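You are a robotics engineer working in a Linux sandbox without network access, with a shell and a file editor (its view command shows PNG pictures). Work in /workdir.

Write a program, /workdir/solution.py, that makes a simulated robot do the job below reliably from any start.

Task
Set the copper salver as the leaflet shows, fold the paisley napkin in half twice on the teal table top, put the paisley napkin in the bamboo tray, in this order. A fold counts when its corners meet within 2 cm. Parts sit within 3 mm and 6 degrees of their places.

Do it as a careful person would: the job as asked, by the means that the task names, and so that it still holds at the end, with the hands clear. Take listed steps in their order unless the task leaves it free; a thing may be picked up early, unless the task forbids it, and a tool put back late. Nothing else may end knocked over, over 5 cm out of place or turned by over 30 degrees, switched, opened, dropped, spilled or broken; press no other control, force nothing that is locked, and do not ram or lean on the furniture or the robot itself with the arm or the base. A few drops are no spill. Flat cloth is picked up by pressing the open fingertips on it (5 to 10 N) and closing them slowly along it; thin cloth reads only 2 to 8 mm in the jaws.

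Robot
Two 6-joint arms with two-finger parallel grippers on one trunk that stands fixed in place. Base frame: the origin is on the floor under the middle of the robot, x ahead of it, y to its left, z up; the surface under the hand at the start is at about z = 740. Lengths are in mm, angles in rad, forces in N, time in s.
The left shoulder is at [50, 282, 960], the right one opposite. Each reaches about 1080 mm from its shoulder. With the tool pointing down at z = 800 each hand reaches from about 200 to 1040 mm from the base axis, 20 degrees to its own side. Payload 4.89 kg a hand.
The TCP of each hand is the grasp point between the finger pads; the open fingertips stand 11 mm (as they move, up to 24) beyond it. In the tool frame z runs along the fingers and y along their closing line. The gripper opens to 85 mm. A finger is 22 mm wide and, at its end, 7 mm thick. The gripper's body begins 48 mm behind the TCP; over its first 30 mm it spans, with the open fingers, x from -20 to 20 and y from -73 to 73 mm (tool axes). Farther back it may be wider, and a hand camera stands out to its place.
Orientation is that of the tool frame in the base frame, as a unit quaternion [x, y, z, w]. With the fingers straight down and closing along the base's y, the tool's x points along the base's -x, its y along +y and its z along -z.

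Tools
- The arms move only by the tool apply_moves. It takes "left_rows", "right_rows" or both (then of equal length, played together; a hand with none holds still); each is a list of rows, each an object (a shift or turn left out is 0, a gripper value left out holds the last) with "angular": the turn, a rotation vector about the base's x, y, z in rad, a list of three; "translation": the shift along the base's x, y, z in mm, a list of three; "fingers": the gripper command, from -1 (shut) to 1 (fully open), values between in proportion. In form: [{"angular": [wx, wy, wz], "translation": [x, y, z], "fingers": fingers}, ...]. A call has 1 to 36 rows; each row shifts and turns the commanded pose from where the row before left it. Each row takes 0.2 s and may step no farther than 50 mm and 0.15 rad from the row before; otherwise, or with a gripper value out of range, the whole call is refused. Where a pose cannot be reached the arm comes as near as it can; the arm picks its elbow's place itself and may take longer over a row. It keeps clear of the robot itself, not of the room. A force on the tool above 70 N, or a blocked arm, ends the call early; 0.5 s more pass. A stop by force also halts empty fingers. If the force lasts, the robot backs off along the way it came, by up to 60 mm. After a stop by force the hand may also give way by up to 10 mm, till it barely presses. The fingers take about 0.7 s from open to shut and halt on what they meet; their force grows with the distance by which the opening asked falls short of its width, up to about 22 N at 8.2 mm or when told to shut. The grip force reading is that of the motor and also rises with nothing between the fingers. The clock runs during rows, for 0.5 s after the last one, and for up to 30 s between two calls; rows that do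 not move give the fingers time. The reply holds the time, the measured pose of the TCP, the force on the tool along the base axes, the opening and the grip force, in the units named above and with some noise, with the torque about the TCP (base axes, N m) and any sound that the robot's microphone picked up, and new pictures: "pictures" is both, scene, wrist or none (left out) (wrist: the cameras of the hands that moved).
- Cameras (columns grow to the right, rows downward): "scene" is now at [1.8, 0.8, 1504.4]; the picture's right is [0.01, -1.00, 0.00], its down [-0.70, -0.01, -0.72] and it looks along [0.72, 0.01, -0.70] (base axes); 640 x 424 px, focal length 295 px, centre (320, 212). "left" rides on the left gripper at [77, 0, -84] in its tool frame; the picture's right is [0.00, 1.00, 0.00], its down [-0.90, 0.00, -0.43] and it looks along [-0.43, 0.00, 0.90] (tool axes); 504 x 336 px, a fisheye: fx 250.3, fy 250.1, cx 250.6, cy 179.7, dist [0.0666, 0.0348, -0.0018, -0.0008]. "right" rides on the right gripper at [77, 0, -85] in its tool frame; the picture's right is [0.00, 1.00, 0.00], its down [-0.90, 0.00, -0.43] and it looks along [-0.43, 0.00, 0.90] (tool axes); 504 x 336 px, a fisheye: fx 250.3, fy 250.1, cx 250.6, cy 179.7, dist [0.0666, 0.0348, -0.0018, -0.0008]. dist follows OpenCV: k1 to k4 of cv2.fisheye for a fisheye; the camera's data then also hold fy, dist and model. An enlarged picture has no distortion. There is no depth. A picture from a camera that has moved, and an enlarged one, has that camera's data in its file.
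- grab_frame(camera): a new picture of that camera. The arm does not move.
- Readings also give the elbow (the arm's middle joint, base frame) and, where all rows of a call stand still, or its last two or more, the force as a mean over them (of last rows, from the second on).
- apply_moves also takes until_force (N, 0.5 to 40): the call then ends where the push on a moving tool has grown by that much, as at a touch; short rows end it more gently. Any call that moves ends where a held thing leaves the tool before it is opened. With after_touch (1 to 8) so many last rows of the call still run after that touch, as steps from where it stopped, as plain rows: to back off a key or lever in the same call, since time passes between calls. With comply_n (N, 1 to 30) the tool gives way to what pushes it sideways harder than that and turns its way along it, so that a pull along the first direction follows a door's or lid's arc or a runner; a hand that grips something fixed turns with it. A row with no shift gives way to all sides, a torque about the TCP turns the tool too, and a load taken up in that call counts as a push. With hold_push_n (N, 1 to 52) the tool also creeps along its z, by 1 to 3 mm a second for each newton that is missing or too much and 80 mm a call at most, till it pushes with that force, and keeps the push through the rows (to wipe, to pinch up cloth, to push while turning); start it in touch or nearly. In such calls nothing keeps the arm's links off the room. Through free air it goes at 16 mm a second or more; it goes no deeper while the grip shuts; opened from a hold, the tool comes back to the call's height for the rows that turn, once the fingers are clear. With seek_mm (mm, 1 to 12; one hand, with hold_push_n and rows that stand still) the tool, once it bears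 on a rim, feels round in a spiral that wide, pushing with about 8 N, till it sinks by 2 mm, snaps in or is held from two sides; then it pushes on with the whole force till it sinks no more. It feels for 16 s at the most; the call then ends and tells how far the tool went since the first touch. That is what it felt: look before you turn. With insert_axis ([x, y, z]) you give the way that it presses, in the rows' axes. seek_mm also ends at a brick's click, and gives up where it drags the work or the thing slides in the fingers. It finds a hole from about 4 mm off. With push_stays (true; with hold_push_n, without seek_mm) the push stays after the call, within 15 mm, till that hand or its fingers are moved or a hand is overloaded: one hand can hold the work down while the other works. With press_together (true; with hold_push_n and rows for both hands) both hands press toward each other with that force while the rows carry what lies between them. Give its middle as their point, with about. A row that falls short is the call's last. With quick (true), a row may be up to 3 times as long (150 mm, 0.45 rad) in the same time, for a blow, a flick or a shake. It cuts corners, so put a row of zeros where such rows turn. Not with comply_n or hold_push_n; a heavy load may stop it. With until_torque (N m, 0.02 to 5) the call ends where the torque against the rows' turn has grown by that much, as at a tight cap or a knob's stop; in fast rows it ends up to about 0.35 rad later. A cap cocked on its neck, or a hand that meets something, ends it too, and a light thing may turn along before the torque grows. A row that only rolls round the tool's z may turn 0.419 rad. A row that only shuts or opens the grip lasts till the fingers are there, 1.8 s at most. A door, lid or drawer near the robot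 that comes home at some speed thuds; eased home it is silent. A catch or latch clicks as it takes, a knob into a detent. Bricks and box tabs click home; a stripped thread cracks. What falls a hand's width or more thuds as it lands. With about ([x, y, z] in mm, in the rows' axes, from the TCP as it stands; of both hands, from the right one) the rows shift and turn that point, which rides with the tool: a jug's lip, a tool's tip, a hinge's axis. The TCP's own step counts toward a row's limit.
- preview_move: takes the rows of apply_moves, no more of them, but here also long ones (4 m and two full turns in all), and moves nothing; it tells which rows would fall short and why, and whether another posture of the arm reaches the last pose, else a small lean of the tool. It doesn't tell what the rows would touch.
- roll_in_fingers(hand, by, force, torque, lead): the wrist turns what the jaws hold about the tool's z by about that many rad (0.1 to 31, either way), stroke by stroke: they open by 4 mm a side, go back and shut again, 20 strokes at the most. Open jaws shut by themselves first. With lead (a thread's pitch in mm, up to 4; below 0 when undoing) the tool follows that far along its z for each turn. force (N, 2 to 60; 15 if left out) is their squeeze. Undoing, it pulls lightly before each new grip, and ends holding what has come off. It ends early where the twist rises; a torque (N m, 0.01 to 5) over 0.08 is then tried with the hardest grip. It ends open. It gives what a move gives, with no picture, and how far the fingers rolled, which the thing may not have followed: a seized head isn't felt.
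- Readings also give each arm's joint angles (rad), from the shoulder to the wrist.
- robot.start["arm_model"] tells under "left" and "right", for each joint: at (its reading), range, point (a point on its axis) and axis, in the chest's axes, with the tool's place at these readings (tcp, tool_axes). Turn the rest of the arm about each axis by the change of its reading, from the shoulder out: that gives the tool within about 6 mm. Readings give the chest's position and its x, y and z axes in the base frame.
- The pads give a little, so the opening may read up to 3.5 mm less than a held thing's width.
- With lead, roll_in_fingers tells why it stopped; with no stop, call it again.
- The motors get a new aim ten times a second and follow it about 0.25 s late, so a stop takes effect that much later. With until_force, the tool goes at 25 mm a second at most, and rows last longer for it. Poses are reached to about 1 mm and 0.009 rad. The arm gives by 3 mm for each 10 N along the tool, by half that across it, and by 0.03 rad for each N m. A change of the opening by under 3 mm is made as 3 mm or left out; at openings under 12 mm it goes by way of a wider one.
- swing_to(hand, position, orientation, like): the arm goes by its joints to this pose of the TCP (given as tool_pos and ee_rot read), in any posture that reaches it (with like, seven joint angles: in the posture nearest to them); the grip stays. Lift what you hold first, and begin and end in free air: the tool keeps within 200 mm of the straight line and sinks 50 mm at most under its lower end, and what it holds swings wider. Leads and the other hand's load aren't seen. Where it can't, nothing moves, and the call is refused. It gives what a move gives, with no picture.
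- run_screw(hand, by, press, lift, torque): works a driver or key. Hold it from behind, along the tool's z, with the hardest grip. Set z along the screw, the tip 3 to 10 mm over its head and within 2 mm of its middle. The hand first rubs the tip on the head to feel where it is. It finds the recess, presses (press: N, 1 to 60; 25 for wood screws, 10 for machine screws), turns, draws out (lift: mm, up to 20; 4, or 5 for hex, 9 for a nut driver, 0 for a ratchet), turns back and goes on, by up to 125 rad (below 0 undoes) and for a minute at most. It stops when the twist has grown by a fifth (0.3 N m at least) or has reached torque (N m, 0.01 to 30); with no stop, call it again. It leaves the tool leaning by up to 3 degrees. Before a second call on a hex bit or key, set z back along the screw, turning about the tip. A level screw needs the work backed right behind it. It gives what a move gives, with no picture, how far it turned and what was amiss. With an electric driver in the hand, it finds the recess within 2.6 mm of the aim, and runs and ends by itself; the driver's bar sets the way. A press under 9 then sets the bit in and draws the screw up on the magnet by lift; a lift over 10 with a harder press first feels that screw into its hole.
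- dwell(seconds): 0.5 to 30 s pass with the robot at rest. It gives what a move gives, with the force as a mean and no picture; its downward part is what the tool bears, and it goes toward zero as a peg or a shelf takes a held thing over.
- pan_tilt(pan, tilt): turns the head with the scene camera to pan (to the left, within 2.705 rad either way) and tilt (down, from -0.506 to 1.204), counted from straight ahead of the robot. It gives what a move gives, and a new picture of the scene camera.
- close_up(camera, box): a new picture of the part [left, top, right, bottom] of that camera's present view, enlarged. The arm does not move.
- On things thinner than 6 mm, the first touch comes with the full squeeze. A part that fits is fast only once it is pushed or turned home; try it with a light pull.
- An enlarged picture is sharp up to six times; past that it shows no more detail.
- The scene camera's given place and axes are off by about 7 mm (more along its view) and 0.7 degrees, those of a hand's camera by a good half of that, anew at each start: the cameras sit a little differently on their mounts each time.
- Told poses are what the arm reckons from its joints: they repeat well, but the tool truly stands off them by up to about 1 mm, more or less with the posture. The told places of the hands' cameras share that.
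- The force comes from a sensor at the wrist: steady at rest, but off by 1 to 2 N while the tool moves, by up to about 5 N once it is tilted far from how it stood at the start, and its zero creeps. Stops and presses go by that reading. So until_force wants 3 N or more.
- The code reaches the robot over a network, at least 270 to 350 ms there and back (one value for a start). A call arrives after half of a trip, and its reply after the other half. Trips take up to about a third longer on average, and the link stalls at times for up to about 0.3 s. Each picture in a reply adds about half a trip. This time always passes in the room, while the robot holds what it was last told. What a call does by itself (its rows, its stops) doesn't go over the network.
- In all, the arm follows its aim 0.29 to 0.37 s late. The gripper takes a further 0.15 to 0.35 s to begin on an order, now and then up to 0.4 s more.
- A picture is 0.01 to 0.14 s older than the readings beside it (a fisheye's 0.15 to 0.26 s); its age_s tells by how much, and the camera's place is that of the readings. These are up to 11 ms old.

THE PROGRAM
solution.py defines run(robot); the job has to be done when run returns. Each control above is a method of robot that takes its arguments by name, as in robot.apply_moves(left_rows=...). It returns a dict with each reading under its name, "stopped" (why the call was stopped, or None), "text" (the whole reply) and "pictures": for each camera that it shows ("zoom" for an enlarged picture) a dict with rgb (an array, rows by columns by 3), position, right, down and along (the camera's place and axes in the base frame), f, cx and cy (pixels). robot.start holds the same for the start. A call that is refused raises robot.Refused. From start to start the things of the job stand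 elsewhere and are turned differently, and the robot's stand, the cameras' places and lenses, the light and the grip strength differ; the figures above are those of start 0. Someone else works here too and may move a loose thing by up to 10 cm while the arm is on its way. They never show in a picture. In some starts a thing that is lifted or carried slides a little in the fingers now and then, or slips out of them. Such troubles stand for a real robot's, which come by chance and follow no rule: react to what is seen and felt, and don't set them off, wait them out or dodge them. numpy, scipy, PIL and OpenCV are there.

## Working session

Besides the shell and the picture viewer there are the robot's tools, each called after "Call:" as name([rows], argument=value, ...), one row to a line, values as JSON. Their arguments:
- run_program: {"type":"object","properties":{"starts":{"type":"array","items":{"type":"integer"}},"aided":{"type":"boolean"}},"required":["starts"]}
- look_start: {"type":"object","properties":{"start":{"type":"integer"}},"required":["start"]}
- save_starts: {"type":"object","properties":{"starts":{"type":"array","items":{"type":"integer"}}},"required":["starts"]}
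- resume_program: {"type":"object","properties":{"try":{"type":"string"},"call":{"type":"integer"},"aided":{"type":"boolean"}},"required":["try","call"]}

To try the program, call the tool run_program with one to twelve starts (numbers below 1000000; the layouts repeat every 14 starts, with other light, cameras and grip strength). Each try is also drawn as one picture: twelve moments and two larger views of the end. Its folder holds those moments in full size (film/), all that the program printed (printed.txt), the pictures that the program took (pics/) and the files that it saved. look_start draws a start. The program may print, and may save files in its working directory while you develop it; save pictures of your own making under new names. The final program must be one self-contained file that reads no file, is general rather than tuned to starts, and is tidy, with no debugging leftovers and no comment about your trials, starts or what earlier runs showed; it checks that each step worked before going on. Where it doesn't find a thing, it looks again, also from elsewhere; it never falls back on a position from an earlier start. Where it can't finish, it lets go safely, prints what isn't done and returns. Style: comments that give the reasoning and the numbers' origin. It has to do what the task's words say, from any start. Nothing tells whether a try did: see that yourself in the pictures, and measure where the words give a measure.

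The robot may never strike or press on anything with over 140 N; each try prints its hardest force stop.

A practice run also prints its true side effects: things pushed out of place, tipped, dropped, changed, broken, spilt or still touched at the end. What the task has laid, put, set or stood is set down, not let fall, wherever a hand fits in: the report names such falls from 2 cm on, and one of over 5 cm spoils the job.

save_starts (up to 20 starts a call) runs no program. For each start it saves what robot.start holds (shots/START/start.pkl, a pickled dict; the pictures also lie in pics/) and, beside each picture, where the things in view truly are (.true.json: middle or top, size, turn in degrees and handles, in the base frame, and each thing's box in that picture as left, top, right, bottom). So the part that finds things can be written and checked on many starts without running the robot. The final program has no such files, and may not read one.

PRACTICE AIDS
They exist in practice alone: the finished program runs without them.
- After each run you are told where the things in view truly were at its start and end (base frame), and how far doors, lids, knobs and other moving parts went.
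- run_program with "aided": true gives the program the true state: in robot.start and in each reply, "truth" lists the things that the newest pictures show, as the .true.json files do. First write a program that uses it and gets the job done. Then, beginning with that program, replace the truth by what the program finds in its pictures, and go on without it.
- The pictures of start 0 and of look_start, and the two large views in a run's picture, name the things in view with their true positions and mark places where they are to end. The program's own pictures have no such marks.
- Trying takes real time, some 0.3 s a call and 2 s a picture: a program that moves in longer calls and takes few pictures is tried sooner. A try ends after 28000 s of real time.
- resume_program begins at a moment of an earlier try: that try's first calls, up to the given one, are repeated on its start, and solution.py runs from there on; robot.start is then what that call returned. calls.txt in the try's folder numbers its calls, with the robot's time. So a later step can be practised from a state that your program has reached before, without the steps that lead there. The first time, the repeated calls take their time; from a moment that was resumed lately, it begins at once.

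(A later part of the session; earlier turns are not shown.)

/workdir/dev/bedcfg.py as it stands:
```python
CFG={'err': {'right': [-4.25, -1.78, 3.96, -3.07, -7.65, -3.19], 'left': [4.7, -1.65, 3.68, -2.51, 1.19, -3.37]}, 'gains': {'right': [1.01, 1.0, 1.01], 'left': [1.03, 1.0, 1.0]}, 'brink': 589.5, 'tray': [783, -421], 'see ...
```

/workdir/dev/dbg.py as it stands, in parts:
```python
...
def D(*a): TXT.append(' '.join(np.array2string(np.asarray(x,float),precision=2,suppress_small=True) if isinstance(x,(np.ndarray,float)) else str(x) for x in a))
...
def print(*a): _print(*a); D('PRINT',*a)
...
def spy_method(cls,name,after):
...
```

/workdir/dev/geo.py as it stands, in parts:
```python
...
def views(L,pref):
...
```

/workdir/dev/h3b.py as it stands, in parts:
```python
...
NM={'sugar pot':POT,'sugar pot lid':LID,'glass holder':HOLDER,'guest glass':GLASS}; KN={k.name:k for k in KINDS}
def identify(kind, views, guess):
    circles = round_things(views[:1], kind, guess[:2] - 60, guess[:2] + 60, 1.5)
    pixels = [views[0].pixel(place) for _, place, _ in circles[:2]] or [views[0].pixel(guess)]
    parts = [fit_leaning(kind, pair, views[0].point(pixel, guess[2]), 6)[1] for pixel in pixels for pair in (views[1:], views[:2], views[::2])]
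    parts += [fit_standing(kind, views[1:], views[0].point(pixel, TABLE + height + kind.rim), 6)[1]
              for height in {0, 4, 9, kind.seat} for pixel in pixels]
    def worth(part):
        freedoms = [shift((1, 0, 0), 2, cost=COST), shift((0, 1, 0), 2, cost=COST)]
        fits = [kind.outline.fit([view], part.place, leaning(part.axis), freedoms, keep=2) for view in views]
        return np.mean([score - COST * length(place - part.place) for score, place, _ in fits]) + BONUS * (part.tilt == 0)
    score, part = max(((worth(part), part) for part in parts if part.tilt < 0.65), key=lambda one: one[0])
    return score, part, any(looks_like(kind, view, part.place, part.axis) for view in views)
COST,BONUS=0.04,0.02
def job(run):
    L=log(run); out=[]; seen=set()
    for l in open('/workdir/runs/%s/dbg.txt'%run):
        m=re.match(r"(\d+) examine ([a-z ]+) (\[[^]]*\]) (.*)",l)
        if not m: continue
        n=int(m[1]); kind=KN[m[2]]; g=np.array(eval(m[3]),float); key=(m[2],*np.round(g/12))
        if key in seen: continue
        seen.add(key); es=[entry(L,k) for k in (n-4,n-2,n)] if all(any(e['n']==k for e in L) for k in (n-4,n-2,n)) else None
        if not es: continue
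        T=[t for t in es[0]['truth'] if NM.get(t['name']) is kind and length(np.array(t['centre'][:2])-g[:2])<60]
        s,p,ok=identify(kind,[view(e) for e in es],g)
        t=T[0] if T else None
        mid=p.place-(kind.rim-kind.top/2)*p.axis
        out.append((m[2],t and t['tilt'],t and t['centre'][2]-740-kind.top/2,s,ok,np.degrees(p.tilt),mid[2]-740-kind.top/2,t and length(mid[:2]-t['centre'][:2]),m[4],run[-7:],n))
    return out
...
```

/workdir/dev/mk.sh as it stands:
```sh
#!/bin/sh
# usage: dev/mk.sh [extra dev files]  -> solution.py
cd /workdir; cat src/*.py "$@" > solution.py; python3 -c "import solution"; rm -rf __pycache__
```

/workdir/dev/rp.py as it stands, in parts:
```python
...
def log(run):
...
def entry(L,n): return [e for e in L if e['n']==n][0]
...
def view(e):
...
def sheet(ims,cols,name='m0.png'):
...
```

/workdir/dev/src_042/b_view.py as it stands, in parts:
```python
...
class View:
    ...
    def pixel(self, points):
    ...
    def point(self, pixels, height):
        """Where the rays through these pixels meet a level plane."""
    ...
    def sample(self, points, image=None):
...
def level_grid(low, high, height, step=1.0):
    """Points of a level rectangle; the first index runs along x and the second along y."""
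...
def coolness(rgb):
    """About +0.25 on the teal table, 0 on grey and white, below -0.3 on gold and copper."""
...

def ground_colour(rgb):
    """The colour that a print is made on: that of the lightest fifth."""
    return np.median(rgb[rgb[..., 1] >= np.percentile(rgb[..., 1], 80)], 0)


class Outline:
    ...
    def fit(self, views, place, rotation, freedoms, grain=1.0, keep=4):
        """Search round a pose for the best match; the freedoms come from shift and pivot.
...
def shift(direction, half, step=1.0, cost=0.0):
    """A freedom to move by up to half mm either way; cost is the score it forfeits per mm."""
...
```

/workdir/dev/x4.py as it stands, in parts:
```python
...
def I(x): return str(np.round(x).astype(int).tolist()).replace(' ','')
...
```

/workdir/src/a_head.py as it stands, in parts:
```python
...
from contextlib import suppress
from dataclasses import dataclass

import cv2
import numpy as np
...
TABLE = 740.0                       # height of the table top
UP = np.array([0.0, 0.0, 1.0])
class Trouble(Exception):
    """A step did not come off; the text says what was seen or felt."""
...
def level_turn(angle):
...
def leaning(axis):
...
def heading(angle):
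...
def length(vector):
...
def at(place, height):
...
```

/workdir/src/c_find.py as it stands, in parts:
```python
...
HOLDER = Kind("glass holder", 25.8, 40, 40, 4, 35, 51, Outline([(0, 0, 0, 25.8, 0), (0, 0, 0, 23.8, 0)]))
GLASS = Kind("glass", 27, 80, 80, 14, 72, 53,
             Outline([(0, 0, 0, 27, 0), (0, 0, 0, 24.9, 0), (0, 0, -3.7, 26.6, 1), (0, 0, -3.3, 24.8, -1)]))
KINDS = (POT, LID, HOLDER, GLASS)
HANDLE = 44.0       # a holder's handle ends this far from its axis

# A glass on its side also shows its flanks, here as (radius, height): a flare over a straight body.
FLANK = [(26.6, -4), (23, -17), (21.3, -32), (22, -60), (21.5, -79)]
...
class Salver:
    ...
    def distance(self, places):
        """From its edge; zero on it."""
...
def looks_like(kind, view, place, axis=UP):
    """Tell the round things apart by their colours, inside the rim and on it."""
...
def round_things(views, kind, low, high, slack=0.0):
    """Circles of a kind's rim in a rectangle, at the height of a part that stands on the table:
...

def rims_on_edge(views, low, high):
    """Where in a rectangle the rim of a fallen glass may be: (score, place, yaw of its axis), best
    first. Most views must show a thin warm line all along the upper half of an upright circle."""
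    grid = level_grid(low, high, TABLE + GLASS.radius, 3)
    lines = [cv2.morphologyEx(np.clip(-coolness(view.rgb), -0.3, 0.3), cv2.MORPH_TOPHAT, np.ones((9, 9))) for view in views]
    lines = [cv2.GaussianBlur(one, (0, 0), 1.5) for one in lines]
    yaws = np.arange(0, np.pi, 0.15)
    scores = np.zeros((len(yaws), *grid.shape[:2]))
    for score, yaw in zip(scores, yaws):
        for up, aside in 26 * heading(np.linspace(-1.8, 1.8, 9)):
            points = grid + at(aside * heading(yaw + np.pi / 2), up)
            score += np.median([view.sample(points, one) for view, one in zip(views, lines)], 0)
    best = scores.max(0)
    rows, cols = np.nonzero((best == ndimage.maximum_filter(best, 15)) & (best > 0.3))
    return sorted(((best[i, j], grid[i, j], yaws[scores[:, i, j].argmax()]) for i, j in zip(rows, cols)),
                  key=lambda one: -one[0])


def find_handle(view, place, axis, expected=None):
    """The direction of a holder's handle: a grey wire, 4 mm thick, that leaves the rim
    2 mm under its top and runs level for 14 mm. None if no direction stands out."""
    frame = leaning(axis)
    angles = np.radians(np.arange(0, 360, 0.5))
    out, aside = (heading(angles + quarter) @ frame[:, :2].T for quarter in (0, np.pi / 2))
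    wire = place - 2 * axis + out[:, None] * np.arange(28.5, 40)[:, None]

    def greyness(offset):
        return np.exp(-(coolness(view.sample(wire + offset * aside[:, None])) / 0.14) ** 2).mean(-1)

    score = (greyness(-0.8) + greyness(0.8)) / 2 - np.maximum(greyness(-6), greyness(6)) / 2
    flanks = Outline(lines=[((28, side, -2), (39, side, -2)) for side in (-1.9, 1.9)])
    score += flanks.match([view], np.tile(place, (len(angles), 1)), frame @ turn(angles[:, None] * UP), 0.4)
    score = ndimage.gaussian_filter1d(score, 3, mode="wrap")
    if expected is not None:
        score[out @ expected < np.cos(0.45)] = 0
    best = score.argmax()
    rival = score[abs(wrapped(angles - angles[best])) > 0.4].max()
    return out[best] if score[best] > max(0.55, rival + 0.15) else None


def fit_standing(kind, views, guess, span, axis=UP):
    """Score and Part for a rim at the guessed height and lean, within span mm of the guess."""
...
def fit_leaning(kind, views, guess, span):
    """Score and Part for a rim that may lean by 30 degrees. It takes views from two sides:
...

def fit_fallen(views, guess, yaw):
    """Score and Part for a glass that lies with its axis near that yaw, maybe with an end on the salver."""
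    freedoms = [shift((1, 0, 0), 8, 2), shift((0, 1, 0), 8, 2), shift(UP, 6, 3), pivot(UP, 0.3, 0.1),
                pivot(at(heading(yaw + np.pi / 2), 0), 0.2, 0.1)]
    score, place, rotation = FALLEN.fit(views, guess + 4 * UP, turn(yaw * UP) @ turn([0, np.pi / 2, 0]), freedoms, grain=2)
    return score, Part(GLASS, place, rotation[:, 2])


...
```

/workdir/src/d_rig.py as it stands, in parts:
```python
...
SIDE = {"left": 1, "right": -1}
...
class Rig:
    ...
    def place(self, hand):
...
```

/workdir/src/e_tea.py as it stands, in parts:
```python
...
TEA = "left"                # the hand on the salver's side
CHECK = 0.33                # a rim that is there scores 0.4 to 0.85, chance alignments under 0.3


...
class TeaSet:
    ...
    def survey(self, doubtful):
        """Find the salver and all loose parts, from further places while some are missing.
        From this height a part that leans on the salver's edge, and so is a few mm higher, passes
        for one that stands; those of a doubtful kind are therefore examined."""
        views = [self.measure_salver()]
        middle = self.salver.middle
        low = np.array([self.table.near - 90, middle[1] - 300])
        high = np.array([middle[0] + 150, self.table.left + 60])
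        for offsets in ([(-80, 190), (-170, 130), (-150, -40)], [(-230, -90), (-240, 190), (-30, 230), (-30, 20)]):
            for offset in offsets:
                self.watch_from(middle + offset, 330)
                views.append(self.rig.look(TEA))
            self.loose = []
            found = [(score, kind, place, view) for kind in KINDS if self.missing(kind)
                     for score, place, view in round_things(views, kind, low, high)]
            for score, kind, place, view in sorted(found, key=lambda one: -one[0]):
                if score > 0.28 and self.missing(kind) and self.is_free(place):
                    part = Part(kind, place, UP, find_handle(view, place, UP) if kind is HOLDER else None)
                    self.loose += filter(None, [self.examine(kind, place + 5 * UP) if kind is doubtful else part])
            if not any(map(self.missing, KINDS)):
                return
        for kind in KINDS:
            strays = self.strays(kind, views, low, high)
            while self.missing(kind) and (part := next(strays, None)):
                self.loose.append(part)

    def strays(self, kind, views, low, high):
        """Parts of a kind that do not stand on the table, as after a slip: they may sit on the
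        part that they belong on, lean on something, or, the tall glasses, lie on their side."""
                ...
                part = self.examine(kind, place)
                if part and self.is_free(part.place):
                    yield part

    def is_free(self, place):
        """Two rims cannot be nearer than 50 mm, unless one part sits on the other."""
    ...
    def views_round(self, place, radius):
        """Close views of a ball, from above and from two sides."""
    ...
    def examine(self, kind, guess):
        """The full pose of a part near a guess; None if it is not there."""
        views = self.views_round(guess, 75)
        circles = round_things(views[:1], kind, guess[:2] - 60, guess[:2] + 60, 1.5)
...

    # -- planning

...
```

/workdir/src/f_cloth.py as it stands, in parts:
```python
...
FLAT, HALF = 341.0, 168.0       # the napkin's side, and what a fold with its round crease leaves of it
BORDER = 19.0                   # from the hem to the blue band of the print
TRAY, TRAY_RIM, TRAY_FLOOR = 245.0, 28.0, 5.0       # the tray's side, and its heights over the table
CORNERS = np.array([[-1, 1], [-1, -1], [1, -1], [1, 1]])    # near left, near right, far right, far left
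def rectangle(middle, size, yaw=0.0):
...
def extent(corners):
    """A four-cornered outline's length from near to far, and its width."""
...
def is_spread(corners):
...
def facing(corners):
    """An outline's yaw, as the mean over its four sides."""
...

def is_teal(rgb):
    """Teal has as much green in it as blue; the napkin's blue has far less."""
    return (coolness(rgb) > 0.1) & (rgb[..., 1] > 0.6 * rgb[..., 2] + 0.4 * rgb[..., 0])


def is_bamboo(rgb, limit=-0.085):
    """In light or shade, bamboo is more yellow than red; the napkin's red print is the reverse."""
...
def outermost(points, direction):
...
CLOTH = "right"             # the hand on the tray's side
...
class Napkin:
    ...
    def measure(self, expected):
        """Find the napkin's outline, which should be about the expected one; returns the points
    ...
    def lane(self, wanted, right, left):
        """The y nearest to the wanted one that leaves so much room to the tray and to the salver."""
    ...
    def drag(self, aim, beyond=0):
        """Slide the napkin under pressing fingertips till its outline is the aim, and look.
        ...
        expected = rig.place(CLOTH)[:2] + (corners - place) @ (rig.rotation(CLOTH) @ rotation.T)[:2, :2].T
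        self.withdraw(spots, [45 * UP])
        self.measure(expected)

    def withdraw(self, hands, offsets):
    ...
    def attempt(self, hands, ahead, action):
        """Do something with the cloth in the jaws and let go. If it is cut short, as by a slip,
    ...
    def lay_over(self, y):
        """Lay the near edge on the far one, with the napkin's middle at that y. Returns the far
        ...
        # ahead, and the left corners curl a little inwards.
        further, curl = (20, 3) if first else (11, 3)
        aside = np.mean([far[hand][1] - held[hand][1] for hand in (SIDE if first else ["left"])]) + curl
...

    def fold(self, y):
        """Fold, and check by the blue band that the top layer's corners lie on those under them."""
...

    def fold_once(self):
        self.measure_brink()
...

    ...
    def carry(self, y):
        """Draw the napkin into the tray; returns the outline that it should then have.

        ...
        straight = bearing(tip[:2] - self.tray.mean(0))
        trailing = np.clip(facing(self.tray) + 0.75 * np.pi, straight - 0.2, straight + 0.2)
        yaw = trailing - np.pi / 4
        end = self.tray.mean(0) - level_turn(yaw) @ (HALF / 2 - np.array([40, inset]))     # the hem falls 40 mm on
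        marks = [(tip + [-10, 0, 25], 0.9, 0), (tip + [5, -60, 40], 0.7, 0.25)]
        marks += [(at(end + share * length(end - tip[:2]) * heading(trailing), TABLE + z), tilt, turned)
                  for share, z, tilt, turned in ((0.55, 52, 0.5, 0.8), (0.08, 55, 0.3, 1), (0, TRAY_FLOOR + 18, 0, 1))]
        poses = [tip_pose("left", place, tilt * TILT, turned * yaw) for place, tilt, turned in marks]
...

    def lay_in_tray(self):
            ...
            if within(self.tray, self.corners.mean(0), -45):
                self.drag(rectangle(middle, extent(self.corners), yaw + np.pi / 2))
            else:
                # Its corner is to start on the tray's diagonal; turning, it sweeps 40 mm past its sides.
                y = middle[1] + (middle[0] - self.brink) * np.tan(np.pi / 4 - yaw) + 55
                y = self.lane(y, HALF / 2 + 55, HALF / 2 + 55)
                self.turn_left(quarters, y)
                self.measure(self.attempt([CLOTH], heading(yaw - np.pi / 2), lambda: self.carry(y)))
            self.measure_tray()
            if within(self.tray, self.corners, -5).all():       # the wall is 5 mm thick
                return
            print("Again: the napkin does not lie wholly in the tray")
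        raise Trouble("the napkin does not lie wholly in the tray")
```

View /workdir/m0.png

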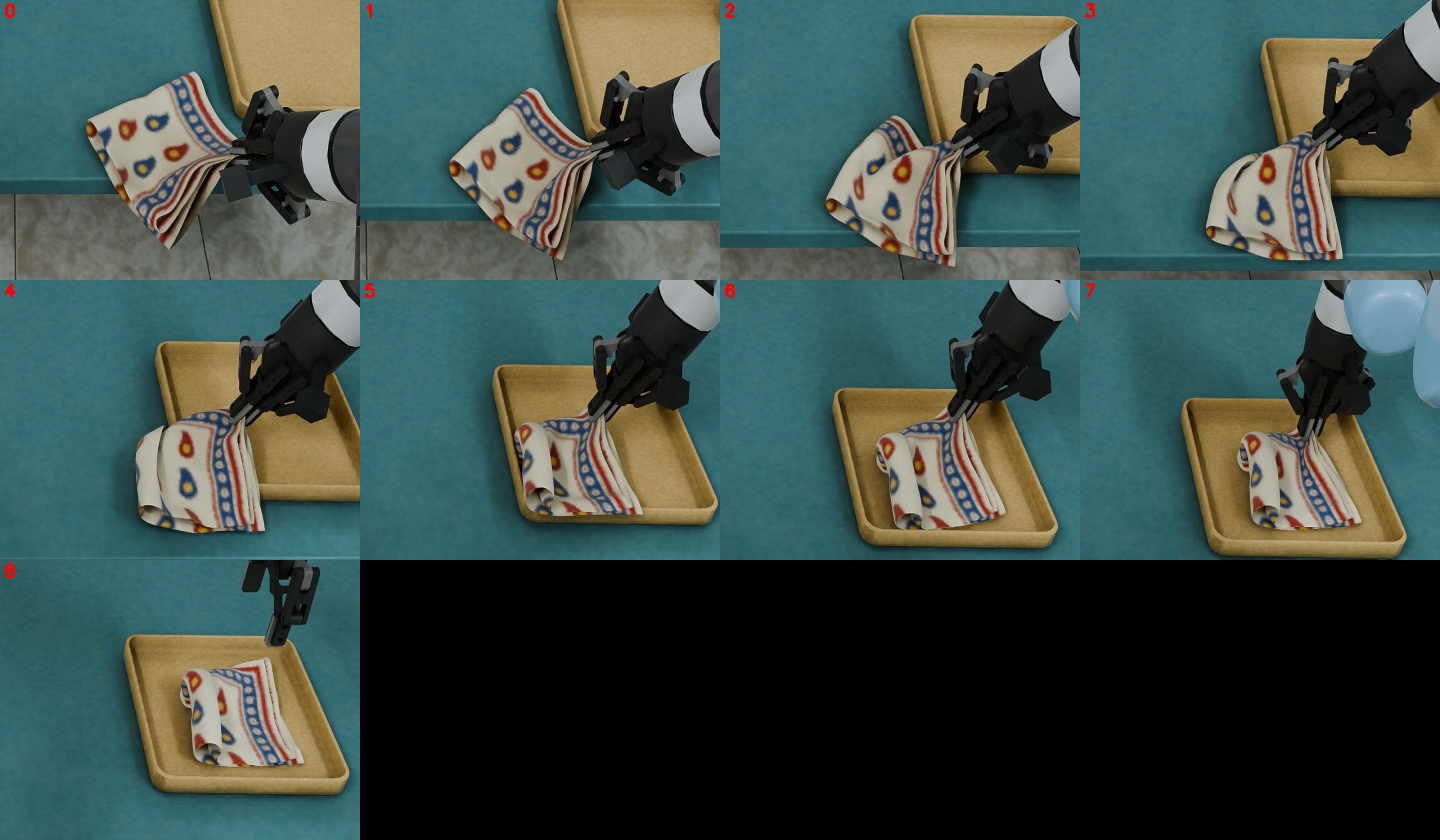

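```bash
cd /workdir && python3 - <<'E'
p='/workdir/src/f_cloth.py'; s=open(p).read()
s=s.replace("straight - 0.2, straight + 0.2)","straight - 0.2, straight + 0.3)")
s=s.replace("(tip + [5, -60, 40], 0.7, 0.25)","(tip + [5, -60, 42], 0.7, 0.25)").replace("((0.55, 52, 0.5, 0.8), (0.08, 55, 0.3, 1)","((0.55, 58, 0.5, 0.75), (0.08, 55, 0.3, 1)")
s=s.replace('''                # Its corner is to start on the tray's diagonal; turning, it sweeps 40 mm past its sides.
                y = middle[1] + (middle[0] - self.brink) * np.tan(np.pi / 4 - yaw) + 55
                y = self.lane(y, HALF / 2 + 55, HALF / 2 + 55)
''','''                # Its corner is to start on the tray's diagonal, but 200 mm or more from the rim, for it
                # takes so long to swing round. Being turned, it sweeps 40 mm past its sides.
                aside = max((middle[0] - self.brink) * np.tan(np.pi / 4 - yaw), TRAY / 2 + 200)
                y = self.lane(middle[1] + aside + 55, HALF / 2 + 55, HALF / 2 + 55)
''')
open(p,'w').write(s)
E
echo "SHIFT=115" >> dev/bedcfg.py; dev/mk.sh dev/dbg.py dev/x4.py dev/x7.py dev/bedcfg.py
```

```text
(no output)
```

Call:
resume_program(try="049_start103", call=100, aided=true)

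```text
start 103: the program ran to its end; ended at 329 s after 42 calls; force stops 0; side effects: none; picture: runs/051_start103/film.png
truly, at the start (base frame, mm): glass holder middle [881.0, 468.0, 760.0], turned 50.0 degrees; guest glass middle [641.0, 350.0, 780.0], turned -92.0 degrees; glass holder middle [733.0, 305.0, 760.0], turned 88.0 degrees; guest glass middle [659.0, 516.0, 780.0], turned 135.0 degrees; sugar pot middle [742.0, 187.0, 760.0], turned -117.0 degrees; sugar pot lid middle [635.0, 200.0, 755.0], turned -88.0 degrees; paisley napkin middle [858.0, -87.0, 740.0], its own corners [[676.0, 85.0, 741.0], [690.0, -259.0, 741.0], [1031.0, -251.0, 741.0], [1017.0, 92.0, 741.0]], 100% lying open; teal table top top [963.0, -50.0, 740.0], turned -90.0 degrees; guest basket top [783.0, -419.0, 745.0], turned -91.0 degrees; copper salver middle [878.0, 280.0, 746.0], turned -90.0 degrees
truly, at the end (base frame, mm): glass holder middle [881.0, 468.0, 760.0], turned 50.0 degrees; guest glass middle [641.0, 350.0, 780.0], turned -92.0 degrees; glass holder middle [733.0, 305.0, 760.0], turned 88.0 degrees; guest glass middle [659.0, 516.0, 780.0], turned 135.0 degrees; sugar pot middle [742.0, 187.0, 760.0], turned -117.0 degrees; sugar pot lid middle [635.0, 200.0, 755.0], turned -88.0 degrees; paisley napkin middle [784.0, -421.0, 748.0], its own corners [[872.0, -503.0, 748.0], [870.0, -498.0, 747.0], [866.0, -499.0, 746.0], [862.0, -494.0, 750.0]], 27% lying open; guest basket top [783.0, -419.0, 745.0], turned -91.0 degrees
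0 leg1 w 3.3 tip [590,-158,782] tray ['[783,-419]'] MAX 15
1 mid w 3.3 tip [616,-202,786] tray ['[783,-419]'] MAX 13
2 mid w 3.3 tip [639,-247,792] tray ['[783,-419]'] MAX 13
3 leg2 w 3.3 tip [663,-291,797] tray ['[783,-419]'] MAX 14
4 mid w 3.3 tip [713,-341,797] tray ['[783,-419]'] MAX 13
5 mid w 3.3 tip [763,-391,795] tray ['[783,-419]'] MAX 13
6 leg3 w 3.0 tip [812,-440,795] tray ['[783,-419]'] MAX 14
7 leg4 w 3.0 tip [837,-465,763] tray ['[783,-419]'] MAX 13
8 end w 85.1 tip [760,-414,898] tray ['[783,-419]'] MAX 14
```

```bash
cd /workdir; cp runs/051_start103/seq.png m0.png
```

```text
(no output)
```

View /workdir/m0.png

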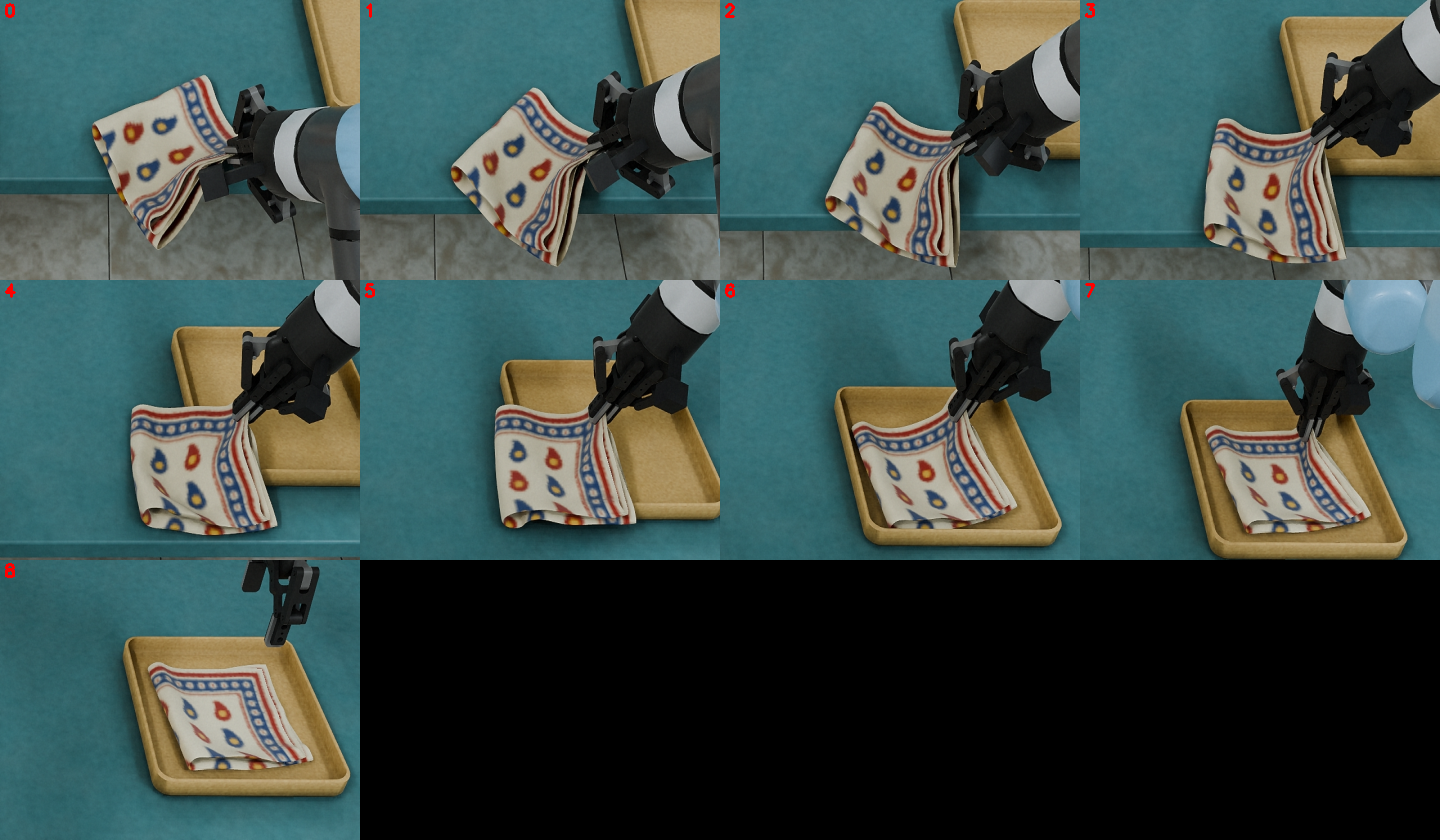

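```bash
cd /workdir; python3 - <<'E'
exec(open('/workdir/dev/rp.py').read())
exec(open('/workdir/dev/h3b.py').read().split('def job')[0].split("from multiprocessing import Pool")[1])
import re
L=log('043_start11'); T=open('/workdir/runs/043_start11/dbg.txt').read(); ims=[]
for n in (520,526,589):
    g=np.array(eval(re.search(r'\n%d examine [a-z ]+ (\[[^]]*\])'%n,T)[1]),float)
    vs=[view(entry(L,k)) for k in (n-4,n-2,n)]
    s,p,ok=identify(GLASS,vs,g); print(n,g,s,p.place,[t['centre'] for t in entry(L,n)['truth'] if t['name']=='guest glass'])
    for v in vs:
        im=np.clip(v.rgb,0,255).astype(np.uint8).copy()
        for q in v.pixel(p.place+GLASS.outline.points[:51:2]@leaning(p.axis).T): cv2.circle(im,tuple(int(x) for x in q),2,(255,0,255),-1)
        ims.append(cv2.resize(im,(300,300),interpolation=cv2.INTER_AREA))
sheet(ims,6)
E
```

```text
520 [802. 163. 826.] 0.38279186344185123 [843.9  135.91 835.45] [[856.0, 294.0, 770.0], [845.0, 136.0, 794.0]]
526 [785. 111. 826.] 0.3294414286308844 [844.2  135.88 836.35] [[856.0, 294.0, 770.0], [845.0, 136.0, 794.0]]
589 [786. 112. 826.] 0.37165120157132797 [843.9  136.01 835.6 ] [[856.0, 294.0, 770.0], [845.0, 136.0, 794.0]]
```

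View /workdir/m0.png

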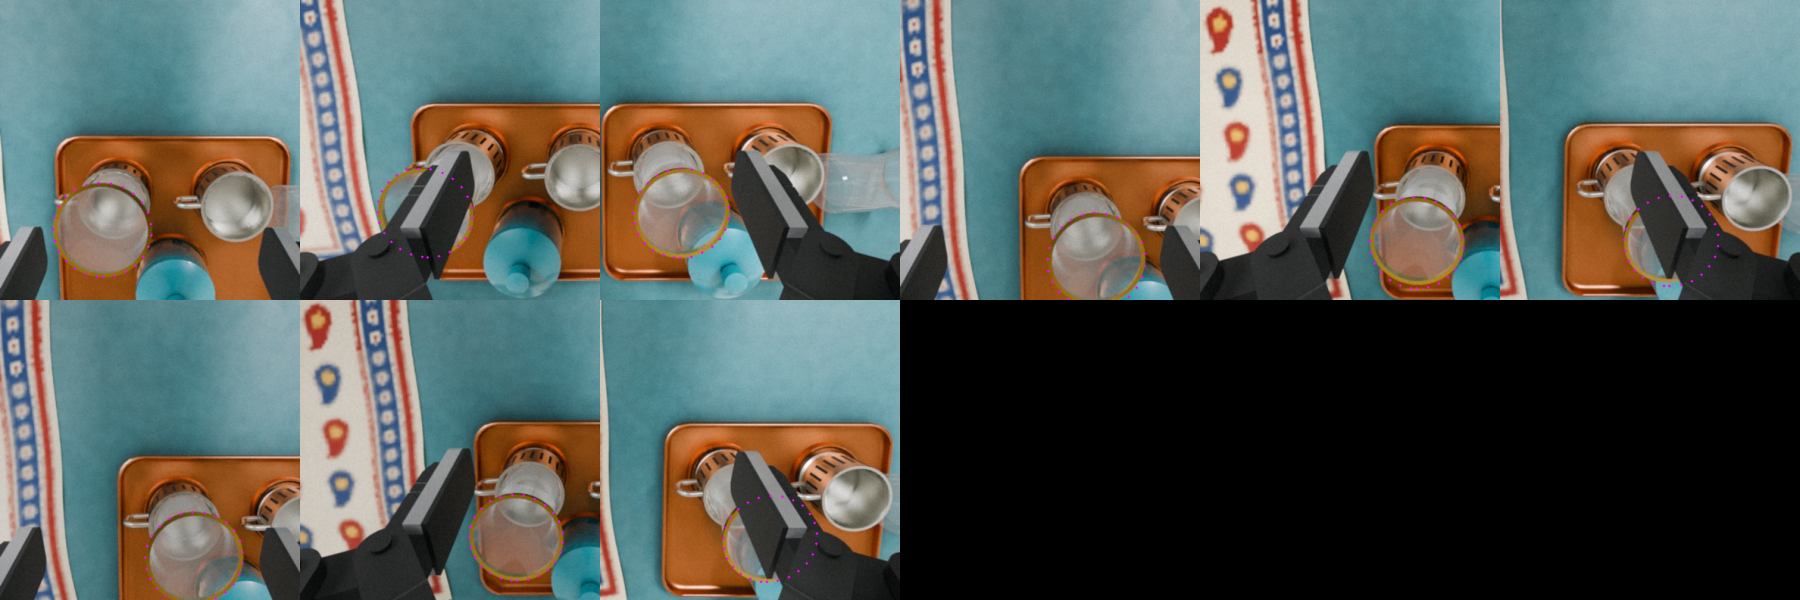

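```bash
cd /workdir && python3 - <<'E'
p='/workdir/src/c_find.py'; s=open(p).read()
s=s.replace('''def fit_fallen(views, guess, yaw):''','''def identify(kind, views, guess):
    """The Part near a guess, from a view from above and two from the sides; None if it is not there."""
    circles = round_things(views[:1], kind, guess[:2] - 60, guess[:2] + 60, 1.5)
    pixels = [views[0].pixel(place) for _, place, _ in circles[:2]] or [views[0].pixel(guess)]
    # It may lean, or stand on the table, on the salver's floor, on a ring or in its seat.
    parts = [fit_leaning(kind, pair, views[0].point(pixel, guess[2]), 6)[1]
             for pixel in pixels for pair in combinations(views, 2)]
    parts += [fit_standing(kind, views[1:], views[0].point(pixel, TABLE + height + kind.rim), 6)[1]
              for pixel in pixels for height in {0, 4, 9, kind.seat}]

    def worth(part):
        """The views disagree by the arm's own error, so each may shift the part a little.
        Upright is the likelier pose, and wins a tie."""
        freedoms = [shift((1, 0, 0), 2, cost=0.04), shift((0, 1, 0), 2, cost=0.04)]
        fits = [kind.outline.fit([view], part.place, leaning(part.axis), freedoms, keep=2) for view in views]
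        return np.mean([score - 0.04 * length(place - part.place) for score, place, _ in fits]) + 0.02 * (part.tilt == 0)

    score, part = max(((worth(part), part) for part in parts if part.tilt < 0.65), key=lambda one: one[0])
    if score < CHECK or not any(looks_like(kind, view, part.place, part.axis) for view in views):
        return None
    if kind is HOLDER:
        handles = [find_handle(view, part.place, part.axis) for view in views]
        part.handle = next((one for one in handles if one is not None), None)
    return part


def fit_fallen(views, guess, yaw):''')
s=s.replace('''HANDLE = 44.0       # a holder's handle ends this far from its axis
''','''HANDLE = 44.0       # a holder's handle ends this far from its axis
CHECK = 0.33        # a rim that is there scores 0.4 to 0.85, chance alignments under 0.3
''')
open(p,'w').write(s)
p='/workdir/src/e_tea.py'; s=open(p).read()
s=s.replace('''CHECK = 0.33                # a rim that is there scores 0.4 to 0.85, chance alignments under 0.3
''','')
a=s.index('''        views = self.views_round(guess, 75)'''); b=s.index('    # -- planning')
s=s[:a]+'''        return identify(kind, self.views_round(guess, 75), guess)

'''+s[b:]
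open(p,'w').write(s)
p='/workdir/src/a_head.py'; s=open(p).read()
s=s.replace("from dataclasses import dataclass\n","from dataclasses import dataclass\nfrom itertools import combinations\n")
open(p,'w').write(s)
E
cat > dev/h4.py <<'E'
exec(open('/workdir/dev/rp.py').read())
import re
def rims(views, low, high, mode):
    grid = level_grid(low, high, TABLE + GLASS.radius, 3)
    lines = [cv2.morphologyEx(np.clip(-coolness(view.rgb), -0.3, 0.3), cv2.MORPH_TOPHAT, np.ones((9, 9))) for view in views]
    if mode>=1: lines=[one*cv2.blur(is_teal(v.rgb).astype(np.float32),(15,15)) for one,v in zip(lines,views)]
    lines = [cv2.GaussianBlur(one, (0, 0), 1.5) for one in lines]
    yaws = np.arange(0, np.pi, 0.15)
    scores = np.zeros((len(yaws), *grid.shape[:2]))
    for score, yaw in zip(scores, yaws):
        S=np.array([[view.sample(grid + at(aside * heading(yaw + np.pi / 2), up), one) for view, one in zip(views, lines)] for up, aside in 26 * heading(np.linspace(-1.8, 1.8, 9))])
        if mode<2: score+=np.sort(S,1)[:,-3].sum(0)
        elif mode==2: score+=np.sort(S.sum(0),0)[-3]
        else: score+=9*np.sort(np.sqrt(S).mean(0)**2,0)[-3]
    best = scores.max(0)
    rows, cols = np.nonzero((best == ndimage.maximum_filter(best, 15)) & (best > 0.05))
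    return sorted(((best[i, j], grid[i, j], yaws[scores[:, i, j].argmax()]) for i, j in zip(rows, cols)), key=lambda one: -one[0])
cases=[]
for run in ('044_start3','043_start11','044_start5','044_start0','044_start10','044_start12','031_start52','044_start6','044_start8','044_start1'):
    L=log(run); idx=[i for i,e in enumerate(L) if e['tag'].endswith('survey')]
    for i in idx:
        if all(k in idx for k in range(i,i+7)):
            G=[t for e in L[i-1:i+7] for t in e['truth'] or [] if t['name']=='guest glass' and t['tilt']>60]
            if G: cases.append((run,L[i-1:i+7],G[0])); break
for run,es,G in cases:
    vs=[view(e) for e in es]; s=[t for e in es for t in e['truth'] if t['name']=='copper salver'][0]['centre']
    low=np.array([s[0]-290-90,s[1]-300]); high=np.array([s[0]+150,s[1]+330])
    out=[]
    for mode in range(4):
        R=rims(vs,low,high,mode); k=[i for i,r in enumerate(R) if abs(length(r[1][:2]-G['centre'][:2])-40)<12]
        out.append('#%s %.2f/%.2f'%(k[0] if k else None,R[k[0]][0] if k else 0,[r[0] for i,r in enumerate(R) if length(r[1][:2]-G['centre'][:2])>60][0]))
    print(run,es[0]['n'],G['centre'],out,flush=True)
E
time python3 dev/h4.py
```

```text
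044_start3 42 [723.0, 442.0, 764.0] ['#0 1.12/1.11', '#1 0.35/0.35', '#0 0.49/0.35', '#0 0.39/0.26']
043_start11 476 [856.0, 294.0, 770.0] ['#0 1.90/1.34', '#0 1.06/0.61', '#0 0.99/0.63', '#0 0.87/0.42']
044_start5 44 [725.0, 505.0, 764.0] ['#0 1.75/1.19', '#0 0.72/0.43', '#0 0.82/0.48', '#0 0.77/0.34']
044_start0 42 [686.0, 253.0, 764.0] ['#0 1.56/1.43', '#2 0.64/0.83', '#2 0.67/0.93', '#1 0.59/0.75']
044_start10 42 [761.0, 435.0, 764.0] ['#0 1.37/1.03', '#0 0.49/0.27', '#0 0.48/0.32', '#0 0.42/0.23']
031_start52 170 [721.0, 308.0, 764.0] ['#0 1.38/1.20', '#0 0.53/0.49', '#0 0.65/0.54', '#0 0.55/0.35']
044_start6 42 [841.0, 513.0, 764.0] ['#0 2.04/1.42', '#0 0.91/0.47', '#0 0.86/0.57', '#0 0.80/0.38']
044_start8 42 [755.0, 342.0, 764.0] ['#0 1.95/1.36', '#0 0.85/0.52', '#0 0.88/0.49', '#0 0.82/0.39']
044_start1 42 [694.0, 313.0, 764.0] ['#0 1.58/1.57', '#0 0.64/0.55', '#0 0.67/0.58', '#0 0.63/0.43']
real	4m20.701s
user	4m17.315s
sys	0m1.613s
```

```bash
cd /workdir && python3 - <<'E'
p='/workdir/src/c_find.py'; s=open(p).read()
a=s.index('def rims_on_edge'); b=s.index('def find_handle')
s=s[:a]+'''def rims_on_edge(views, low, high):
    """Where in a rectangle the rim of a fallen glass may be: (score, place, yaw of its axis), best
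    first. Three views must show a thin warm line on teal all along the upper half of an upright circle."""
    grid = level_grid(low, high, TABLE + GLASS.radius, 3)
    lines = []
    for view in views:
        thin = cv2.morphologyEx(np.clip(-coolness(view.rgb), -0.3, 0.3), cv2.MORPH_TOPHAT, np.ones((9, 9)))
        on_teal = cv2.blur(is_teal(view.rgb).astype(np.float32), (15, 15))
        lines.append(np.sqrt(abs(cv2.GaussianBlur(thin * on_teal, (0, 0), 1.5))))      # so no one spot decides
    yaws = np.arange(0, np.pi, 0.15)
    scores = np.zeros((len(yaws), *grid.shape[:2]))
    for score, yaw in zip(scores, yaws):
        arc = [grid + at(aside * heading(yaw + np.pi / 2), up) for up, aside in 26 * heading(np.linspace(-1.8, 1.8, 9))]
        score[:] = np.sort([view.sample(np.array(arc), one).mean(0) for view, one in zip(views, lines)], 0)[-3]
    best = scores.max(0)
    rows, cols = np.nonzero((best == ndimage.maximum_filter(best, 15)) & (best > 0.15))     # a rim has 0.2 to 0.3
    return sorted(((best[i, j], grid[i, j], yaws[scores[:, i, j].argmax()]) for i, j in zip(rows, cols)),
                  key=lambda one: -one[0])


'''+s[b:]
open(p,'w').write(s)
p='/workdir/src/f_cloth.py'; s=open(p).read()
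t='''def is_teal(rgb):
    """Teal has as much green in it as blue; the napkin's blue has far less."""
    return (coolness(rgb) > 0.1) & (rgb[..., 1] > 0.6 * rgb[..., 2] + 0.4 * rgb[..., 0])


'''
assert t in s; s=s.replace(t,'')
old=s[s.index('    def fold(self, y):'):s.index('    def fold_once(self):')]
s=s.replace(old,'''    def check_corner(self, band, index, under):
        """The blue band tells where the top layer's corner is. It must lie on the corner under it,
        as that was last seen, and no layer may stand out from it either."""
        outward = level_turn(facing(self.corners)) @ CORNERS[index]
        top = outermost(band, outward) + BORDER * outward
        apart = max(length(top - under), length(top - self.corners[index]))
        if apart > 20 + 5:      # the task's 2 cm, and this measurement's error
            raise Trouble(f"the napkin's corners lie {apart:.0f} mm apart")

    def fold(self, y):
        first = is_spread(self.corners)
        far = self.attempt(SIDE, heading(0.0), lambda: self.lay_over(y))
        band = self.measure(np.array([far["left"] - [HALF, 0], far["right"] - [HALF, 0], far["right"], far["left"]]))
        self.check_corner(band, 3, far["left"])
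        if first:
            self.check_corner(band, 2, far["right"])

''')
s=s.replace("(20, 3) if first else (11, 3)","(20, 3) if first else (10, 3)")
s=s.replace('''        self.withdraw(spots, [45 * UP])
        self.measure(expected)
''','''        self.withdraw(spots, [45 * UP])
        return self.measure(expected)
''')
s=s.replace('''                self.drag(rectangle(middle, extent(self.corners), yaw + np.pi / 2))
''','''                band = self.drag(rectangle(middle, extent(self.corners), yaw + np.pi / 2))
''').replace('''                self.measure(self.attempt([CLOTH], heading(yaw - np.pi / 2), lambda: self.carry(y)))
''','''                band = self.measure(self.attempt([CLOTH], heading(yaw - np.pi / 2), lambda: self.carry(y)))
''').replace('''# the wall is 5 mm thick
                return
''','''# the wall is 5 mm thick
                return self.check_corner(band, 1, self.corners[1])
''')
open(p,'w').write(s)
p='/workdir/src/b_view.py'; s=open(p).read()
s=s.replace('def ground_colour(rgb):',t+'def ground_colour(rgb):')
open(p,'w').write(s)
p='/workdir/src/e_tea.py'; s=open(p).read()
s=s.replace('''        for one that stands; those of a doubtful kind are therefore examined."""''','''        for one that stands; those that touch it, or are of a doubtful kind, are therefore examined."""''')
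s=s.replace('''                    self.loose += filter(None, [self.examine(kind, place + 5 * UP) if kind is doubtful else part])
''','''                    if kind is doubtful or self.salver.distance(place[:2]) < kind.radius:
                        part = self.examine(kind, place + 5 * UP)
                    self.loose += filter(None, [part])
''')
open(p,'w').write(s)
E
cat > /tmp/t.py <<'E'
exec(open('/workdir/dev/rp.py').read())
L=log('044_start3'); i=[k for k,e in enumerate(L) if e['n']==42][0]; vs=[view(e) for e in L[i:i+8]]
t=time.time(); print(rims_on_edge(vs,np.array([548,80]),np.array([1078,710]))[:4],time.time()-t)
E
python3 /tmp/t.py; cat dev/x6.py; cat dev/fz.sh
```

```text
[(np.float64(0.20700319111347198), array([770., 443., 767.]), np.float64(0.44999999999999996)), (np.float64(0.18700721859931946), array([743., 473., 767.]), np.float64(0.8999999999999999)), (np.float64(0.1706932634115219), array([809., 512., 767.]), np.float64(2.55))] 7.548804521560669

# fuzz: let parts go in mid-carry (dev only)
DROPS=Counter(); RNG=[None]
_carry=TeaSet.carry
def carry(self,part,goal,last):
    rig=self.rig; key=len(self.seated)
    if DROPS[key]>=WANT[part.kind] or part.tilt>.3 or goal.foot[2]<741: return _carry(self,part,goal,last)
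    DROPS[key]+=1; frac=RNG[0].uniform(.15,.8)
    self.shift_held(part, lambda: rig.go(TEA, rig.place(TEA) + 12 * UP, step=10))
    way=self.plan_carry(part,goal,last); play=rig.play
    def cut(rows,**k):
        r=rows[TEA]; i=max(1,min(len(r)-1,int(frac*len(r)))); r=[dict(x) for x in r[:i+3]]; r[i]['fingers']=(part.kind.width+12)/OPEN*2-1
        return play({TEA:r},**k)
    rig.play=cut
    try: rig.move({TEA:way},step=25,strict=False)
    finally: rig.play=play
    rig.robot.dwell(seconds=1.5); r=rig.robot.grab_frame(camera='scene')
    D('DROP',part.kind.name,key,'%.2f'%frac,'hand-goal',I(rig.place(TEA)-goal.foot-part.kind.grip*UP))
    raise Lost('dropped')
TeaSet.carry=carry
def short(): return ' '.join('%s%s/%d'%(t['name'].split()[-1][0],I(np.array(t['centre'])-[0,0,740]),t['tilt']) for t in TRUTH['t'] if t['name'] in _NM and (t['tilt']>2 or t['centre'][2]-740>_NM[t['name']].top/2+1))
spy_method(TeaSet,'survey',lambda s,r,*a:D('   true',short()))
spy_method(TeaSet,'stand_up',lambda s,r,*a:D(TRUTH['n'],'stood'))
spy_method(TeaSet,'examine',lambda s,r,k,g:D(TRUTH['n'],'examine',k.name,I(g),None if r is None else (I(r.place),int(np.degrees(r.tilt)))))
spy_method(TeaSet,'review',lambda s,r:D(TRUTH['n'],'review',len(s.seated)))
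spy_fit('fit_fallen')
WANT={POT:1,LID:1,HOLDER:1,GLASS:1}
def topple(tea):
    rig=tea.rig; rng=RNG[0]; opts=[]
    for g in [p for p in tea.loose if p.kind is GLASS]:
        for a in rng.uniform(-np.pi,np.pi,30):
            P=np.array([at(g.place[:2]+d*heading(a),760) for d in (50,100)])
            room=min(gaps(P,posts(tea.others(g)))[0].min(),P[:,0].min()-tea.table.near-20,tea.table.left-20-P[:,1].max(),tea.salver.distance(P[:,:2]).min()+20,P[:,1].min()-tea.salver.middle[1]+170)
            opts.append((min(room,50)+rng.uniform(0,5),a,g))
    _,a,g=max(opts,key=lambda o:o[0])
    tea.take(g,g); rig.go(TEA,rig.place(TEA)+14*UP,step=8)
    R=min((pointing_down(a+k) for k in (0,np.pi)),key=lambda R:abs(roll_of(TEA,rig.place(TEA),R)))
    rig.go(TEA,None,R); ch=turn(.7*at(heading(a+np.pi/2),0)); foot=rig.place(TEA)-72*UP
    rig.go(TEA,foot+4*UP+ch@(72*UP),ch@R,strict=False); rig.jaws([TEA],75); rig.go(TEA,at(rig.place(TEA),CLEAR),strict=False); rig.robot.dwell(seconds=4)
    D('DROP topple',int(np.degrees(a)))
def ups(tea):
    tea.survey(None)
    for k in range(2):
        try:
            topple(tea); tea.survey(None)
            for g in [p for p in tea.loose if p.tilt>1.2]: tea.stand_up(g)
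        except Trouble as t: print('T',t)
        tea.survey(None)
_survey=TeaSet.survey
class Enough(Exception): pass
def survey(self,d):
    if TRUTH['n']>650: raise Enough()
    return _survey(self,d)
TeaSet.survey=survey
def fuzz(robot):
    global _print; keep=_print; _print=lambda *a:None
    RNG[0]=np.random.default_rng(int(robot.start['pictures']['scene']['rgb'].sum()))
    rig=Rig(robot); table,salver,_,_=get_ready(rig,TEA); tea=TeaSet(rig,table,salver)
    try: ups(tea); tea.set_all(); keep('OK')
    except Enough: keep('enough',len(tea.seated))
    except Trouble as t: keep('FAIL',len(tea.seated),t)
    finally: _print=keep
    hide(rig)
_run=fuzz
#!/bin/bash
for d in /workdir/runs/$1_*; do echo "== ${d##*start}"; grep -E 'DROP|true|PRINT|^[0-9]+ examine|stood|STOP|Error' $d/dbg.txt | grep -v -E 'Again: dropped|true *$' | sed -E 's/PRINT Again: //; s/p\[9[0-9]+,[0-9]+,24\]\/0//; s/l\[9[0-9]+,[0-9]+,52\]\/0//; s/h\[8(4[4-9]|9[4-9]),[0-9]+,24\]\/0//g; s/g\[8(4[4-9]|9[4-9]),[0-9]+,54\]\/0//g; s/hand-goal //; s/^[0-9]+ examine [a-z ]+\[[^]]*\]/ex/; s/[()'"'"']//g; s/is no longer where it was seen/gone/; s/ +/ /g' | grep -v -E 'true *$' | awk '!(seen[$0]++>1)' | cut -c1-100 | head -${2:-40} | tr '\n' '|'; echo; done
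```

```bash
cd /workdir && python3 - <<'E'
p='/workdir/src/e_tea.py'; s=open(p).read()
s=s.replace('''                    self.loose += filter(None, [part])
''','''                    if part and self.is_free(part.place):
                        self.loose.append(part)
''')
open(p,'w').write(s)
E
cat > dev/x8.py <<'E'
spy_method(TeaSet,'examine',lambda s,r,k,g:D(TRUTH['n'],'examine',k.name,I(g),None if r is None else (I(r.place),int(np.degrees(r.tilt)))))
def _cc(s,r,band,i,u):
    o=level_turn(facing(s.corners))@CORNERS[i]; top=outermost(band,o)+BORDER*o; D('   check',i,I(top-u),I(top-s.corners[i]))
spy_method(Napkin,'check_corner',_cc)
E
dev/mk.sh dev/dbg.py dev/x4.py dev/x8.py; cp -r src dev/src_052
```

```text
(no output)
```

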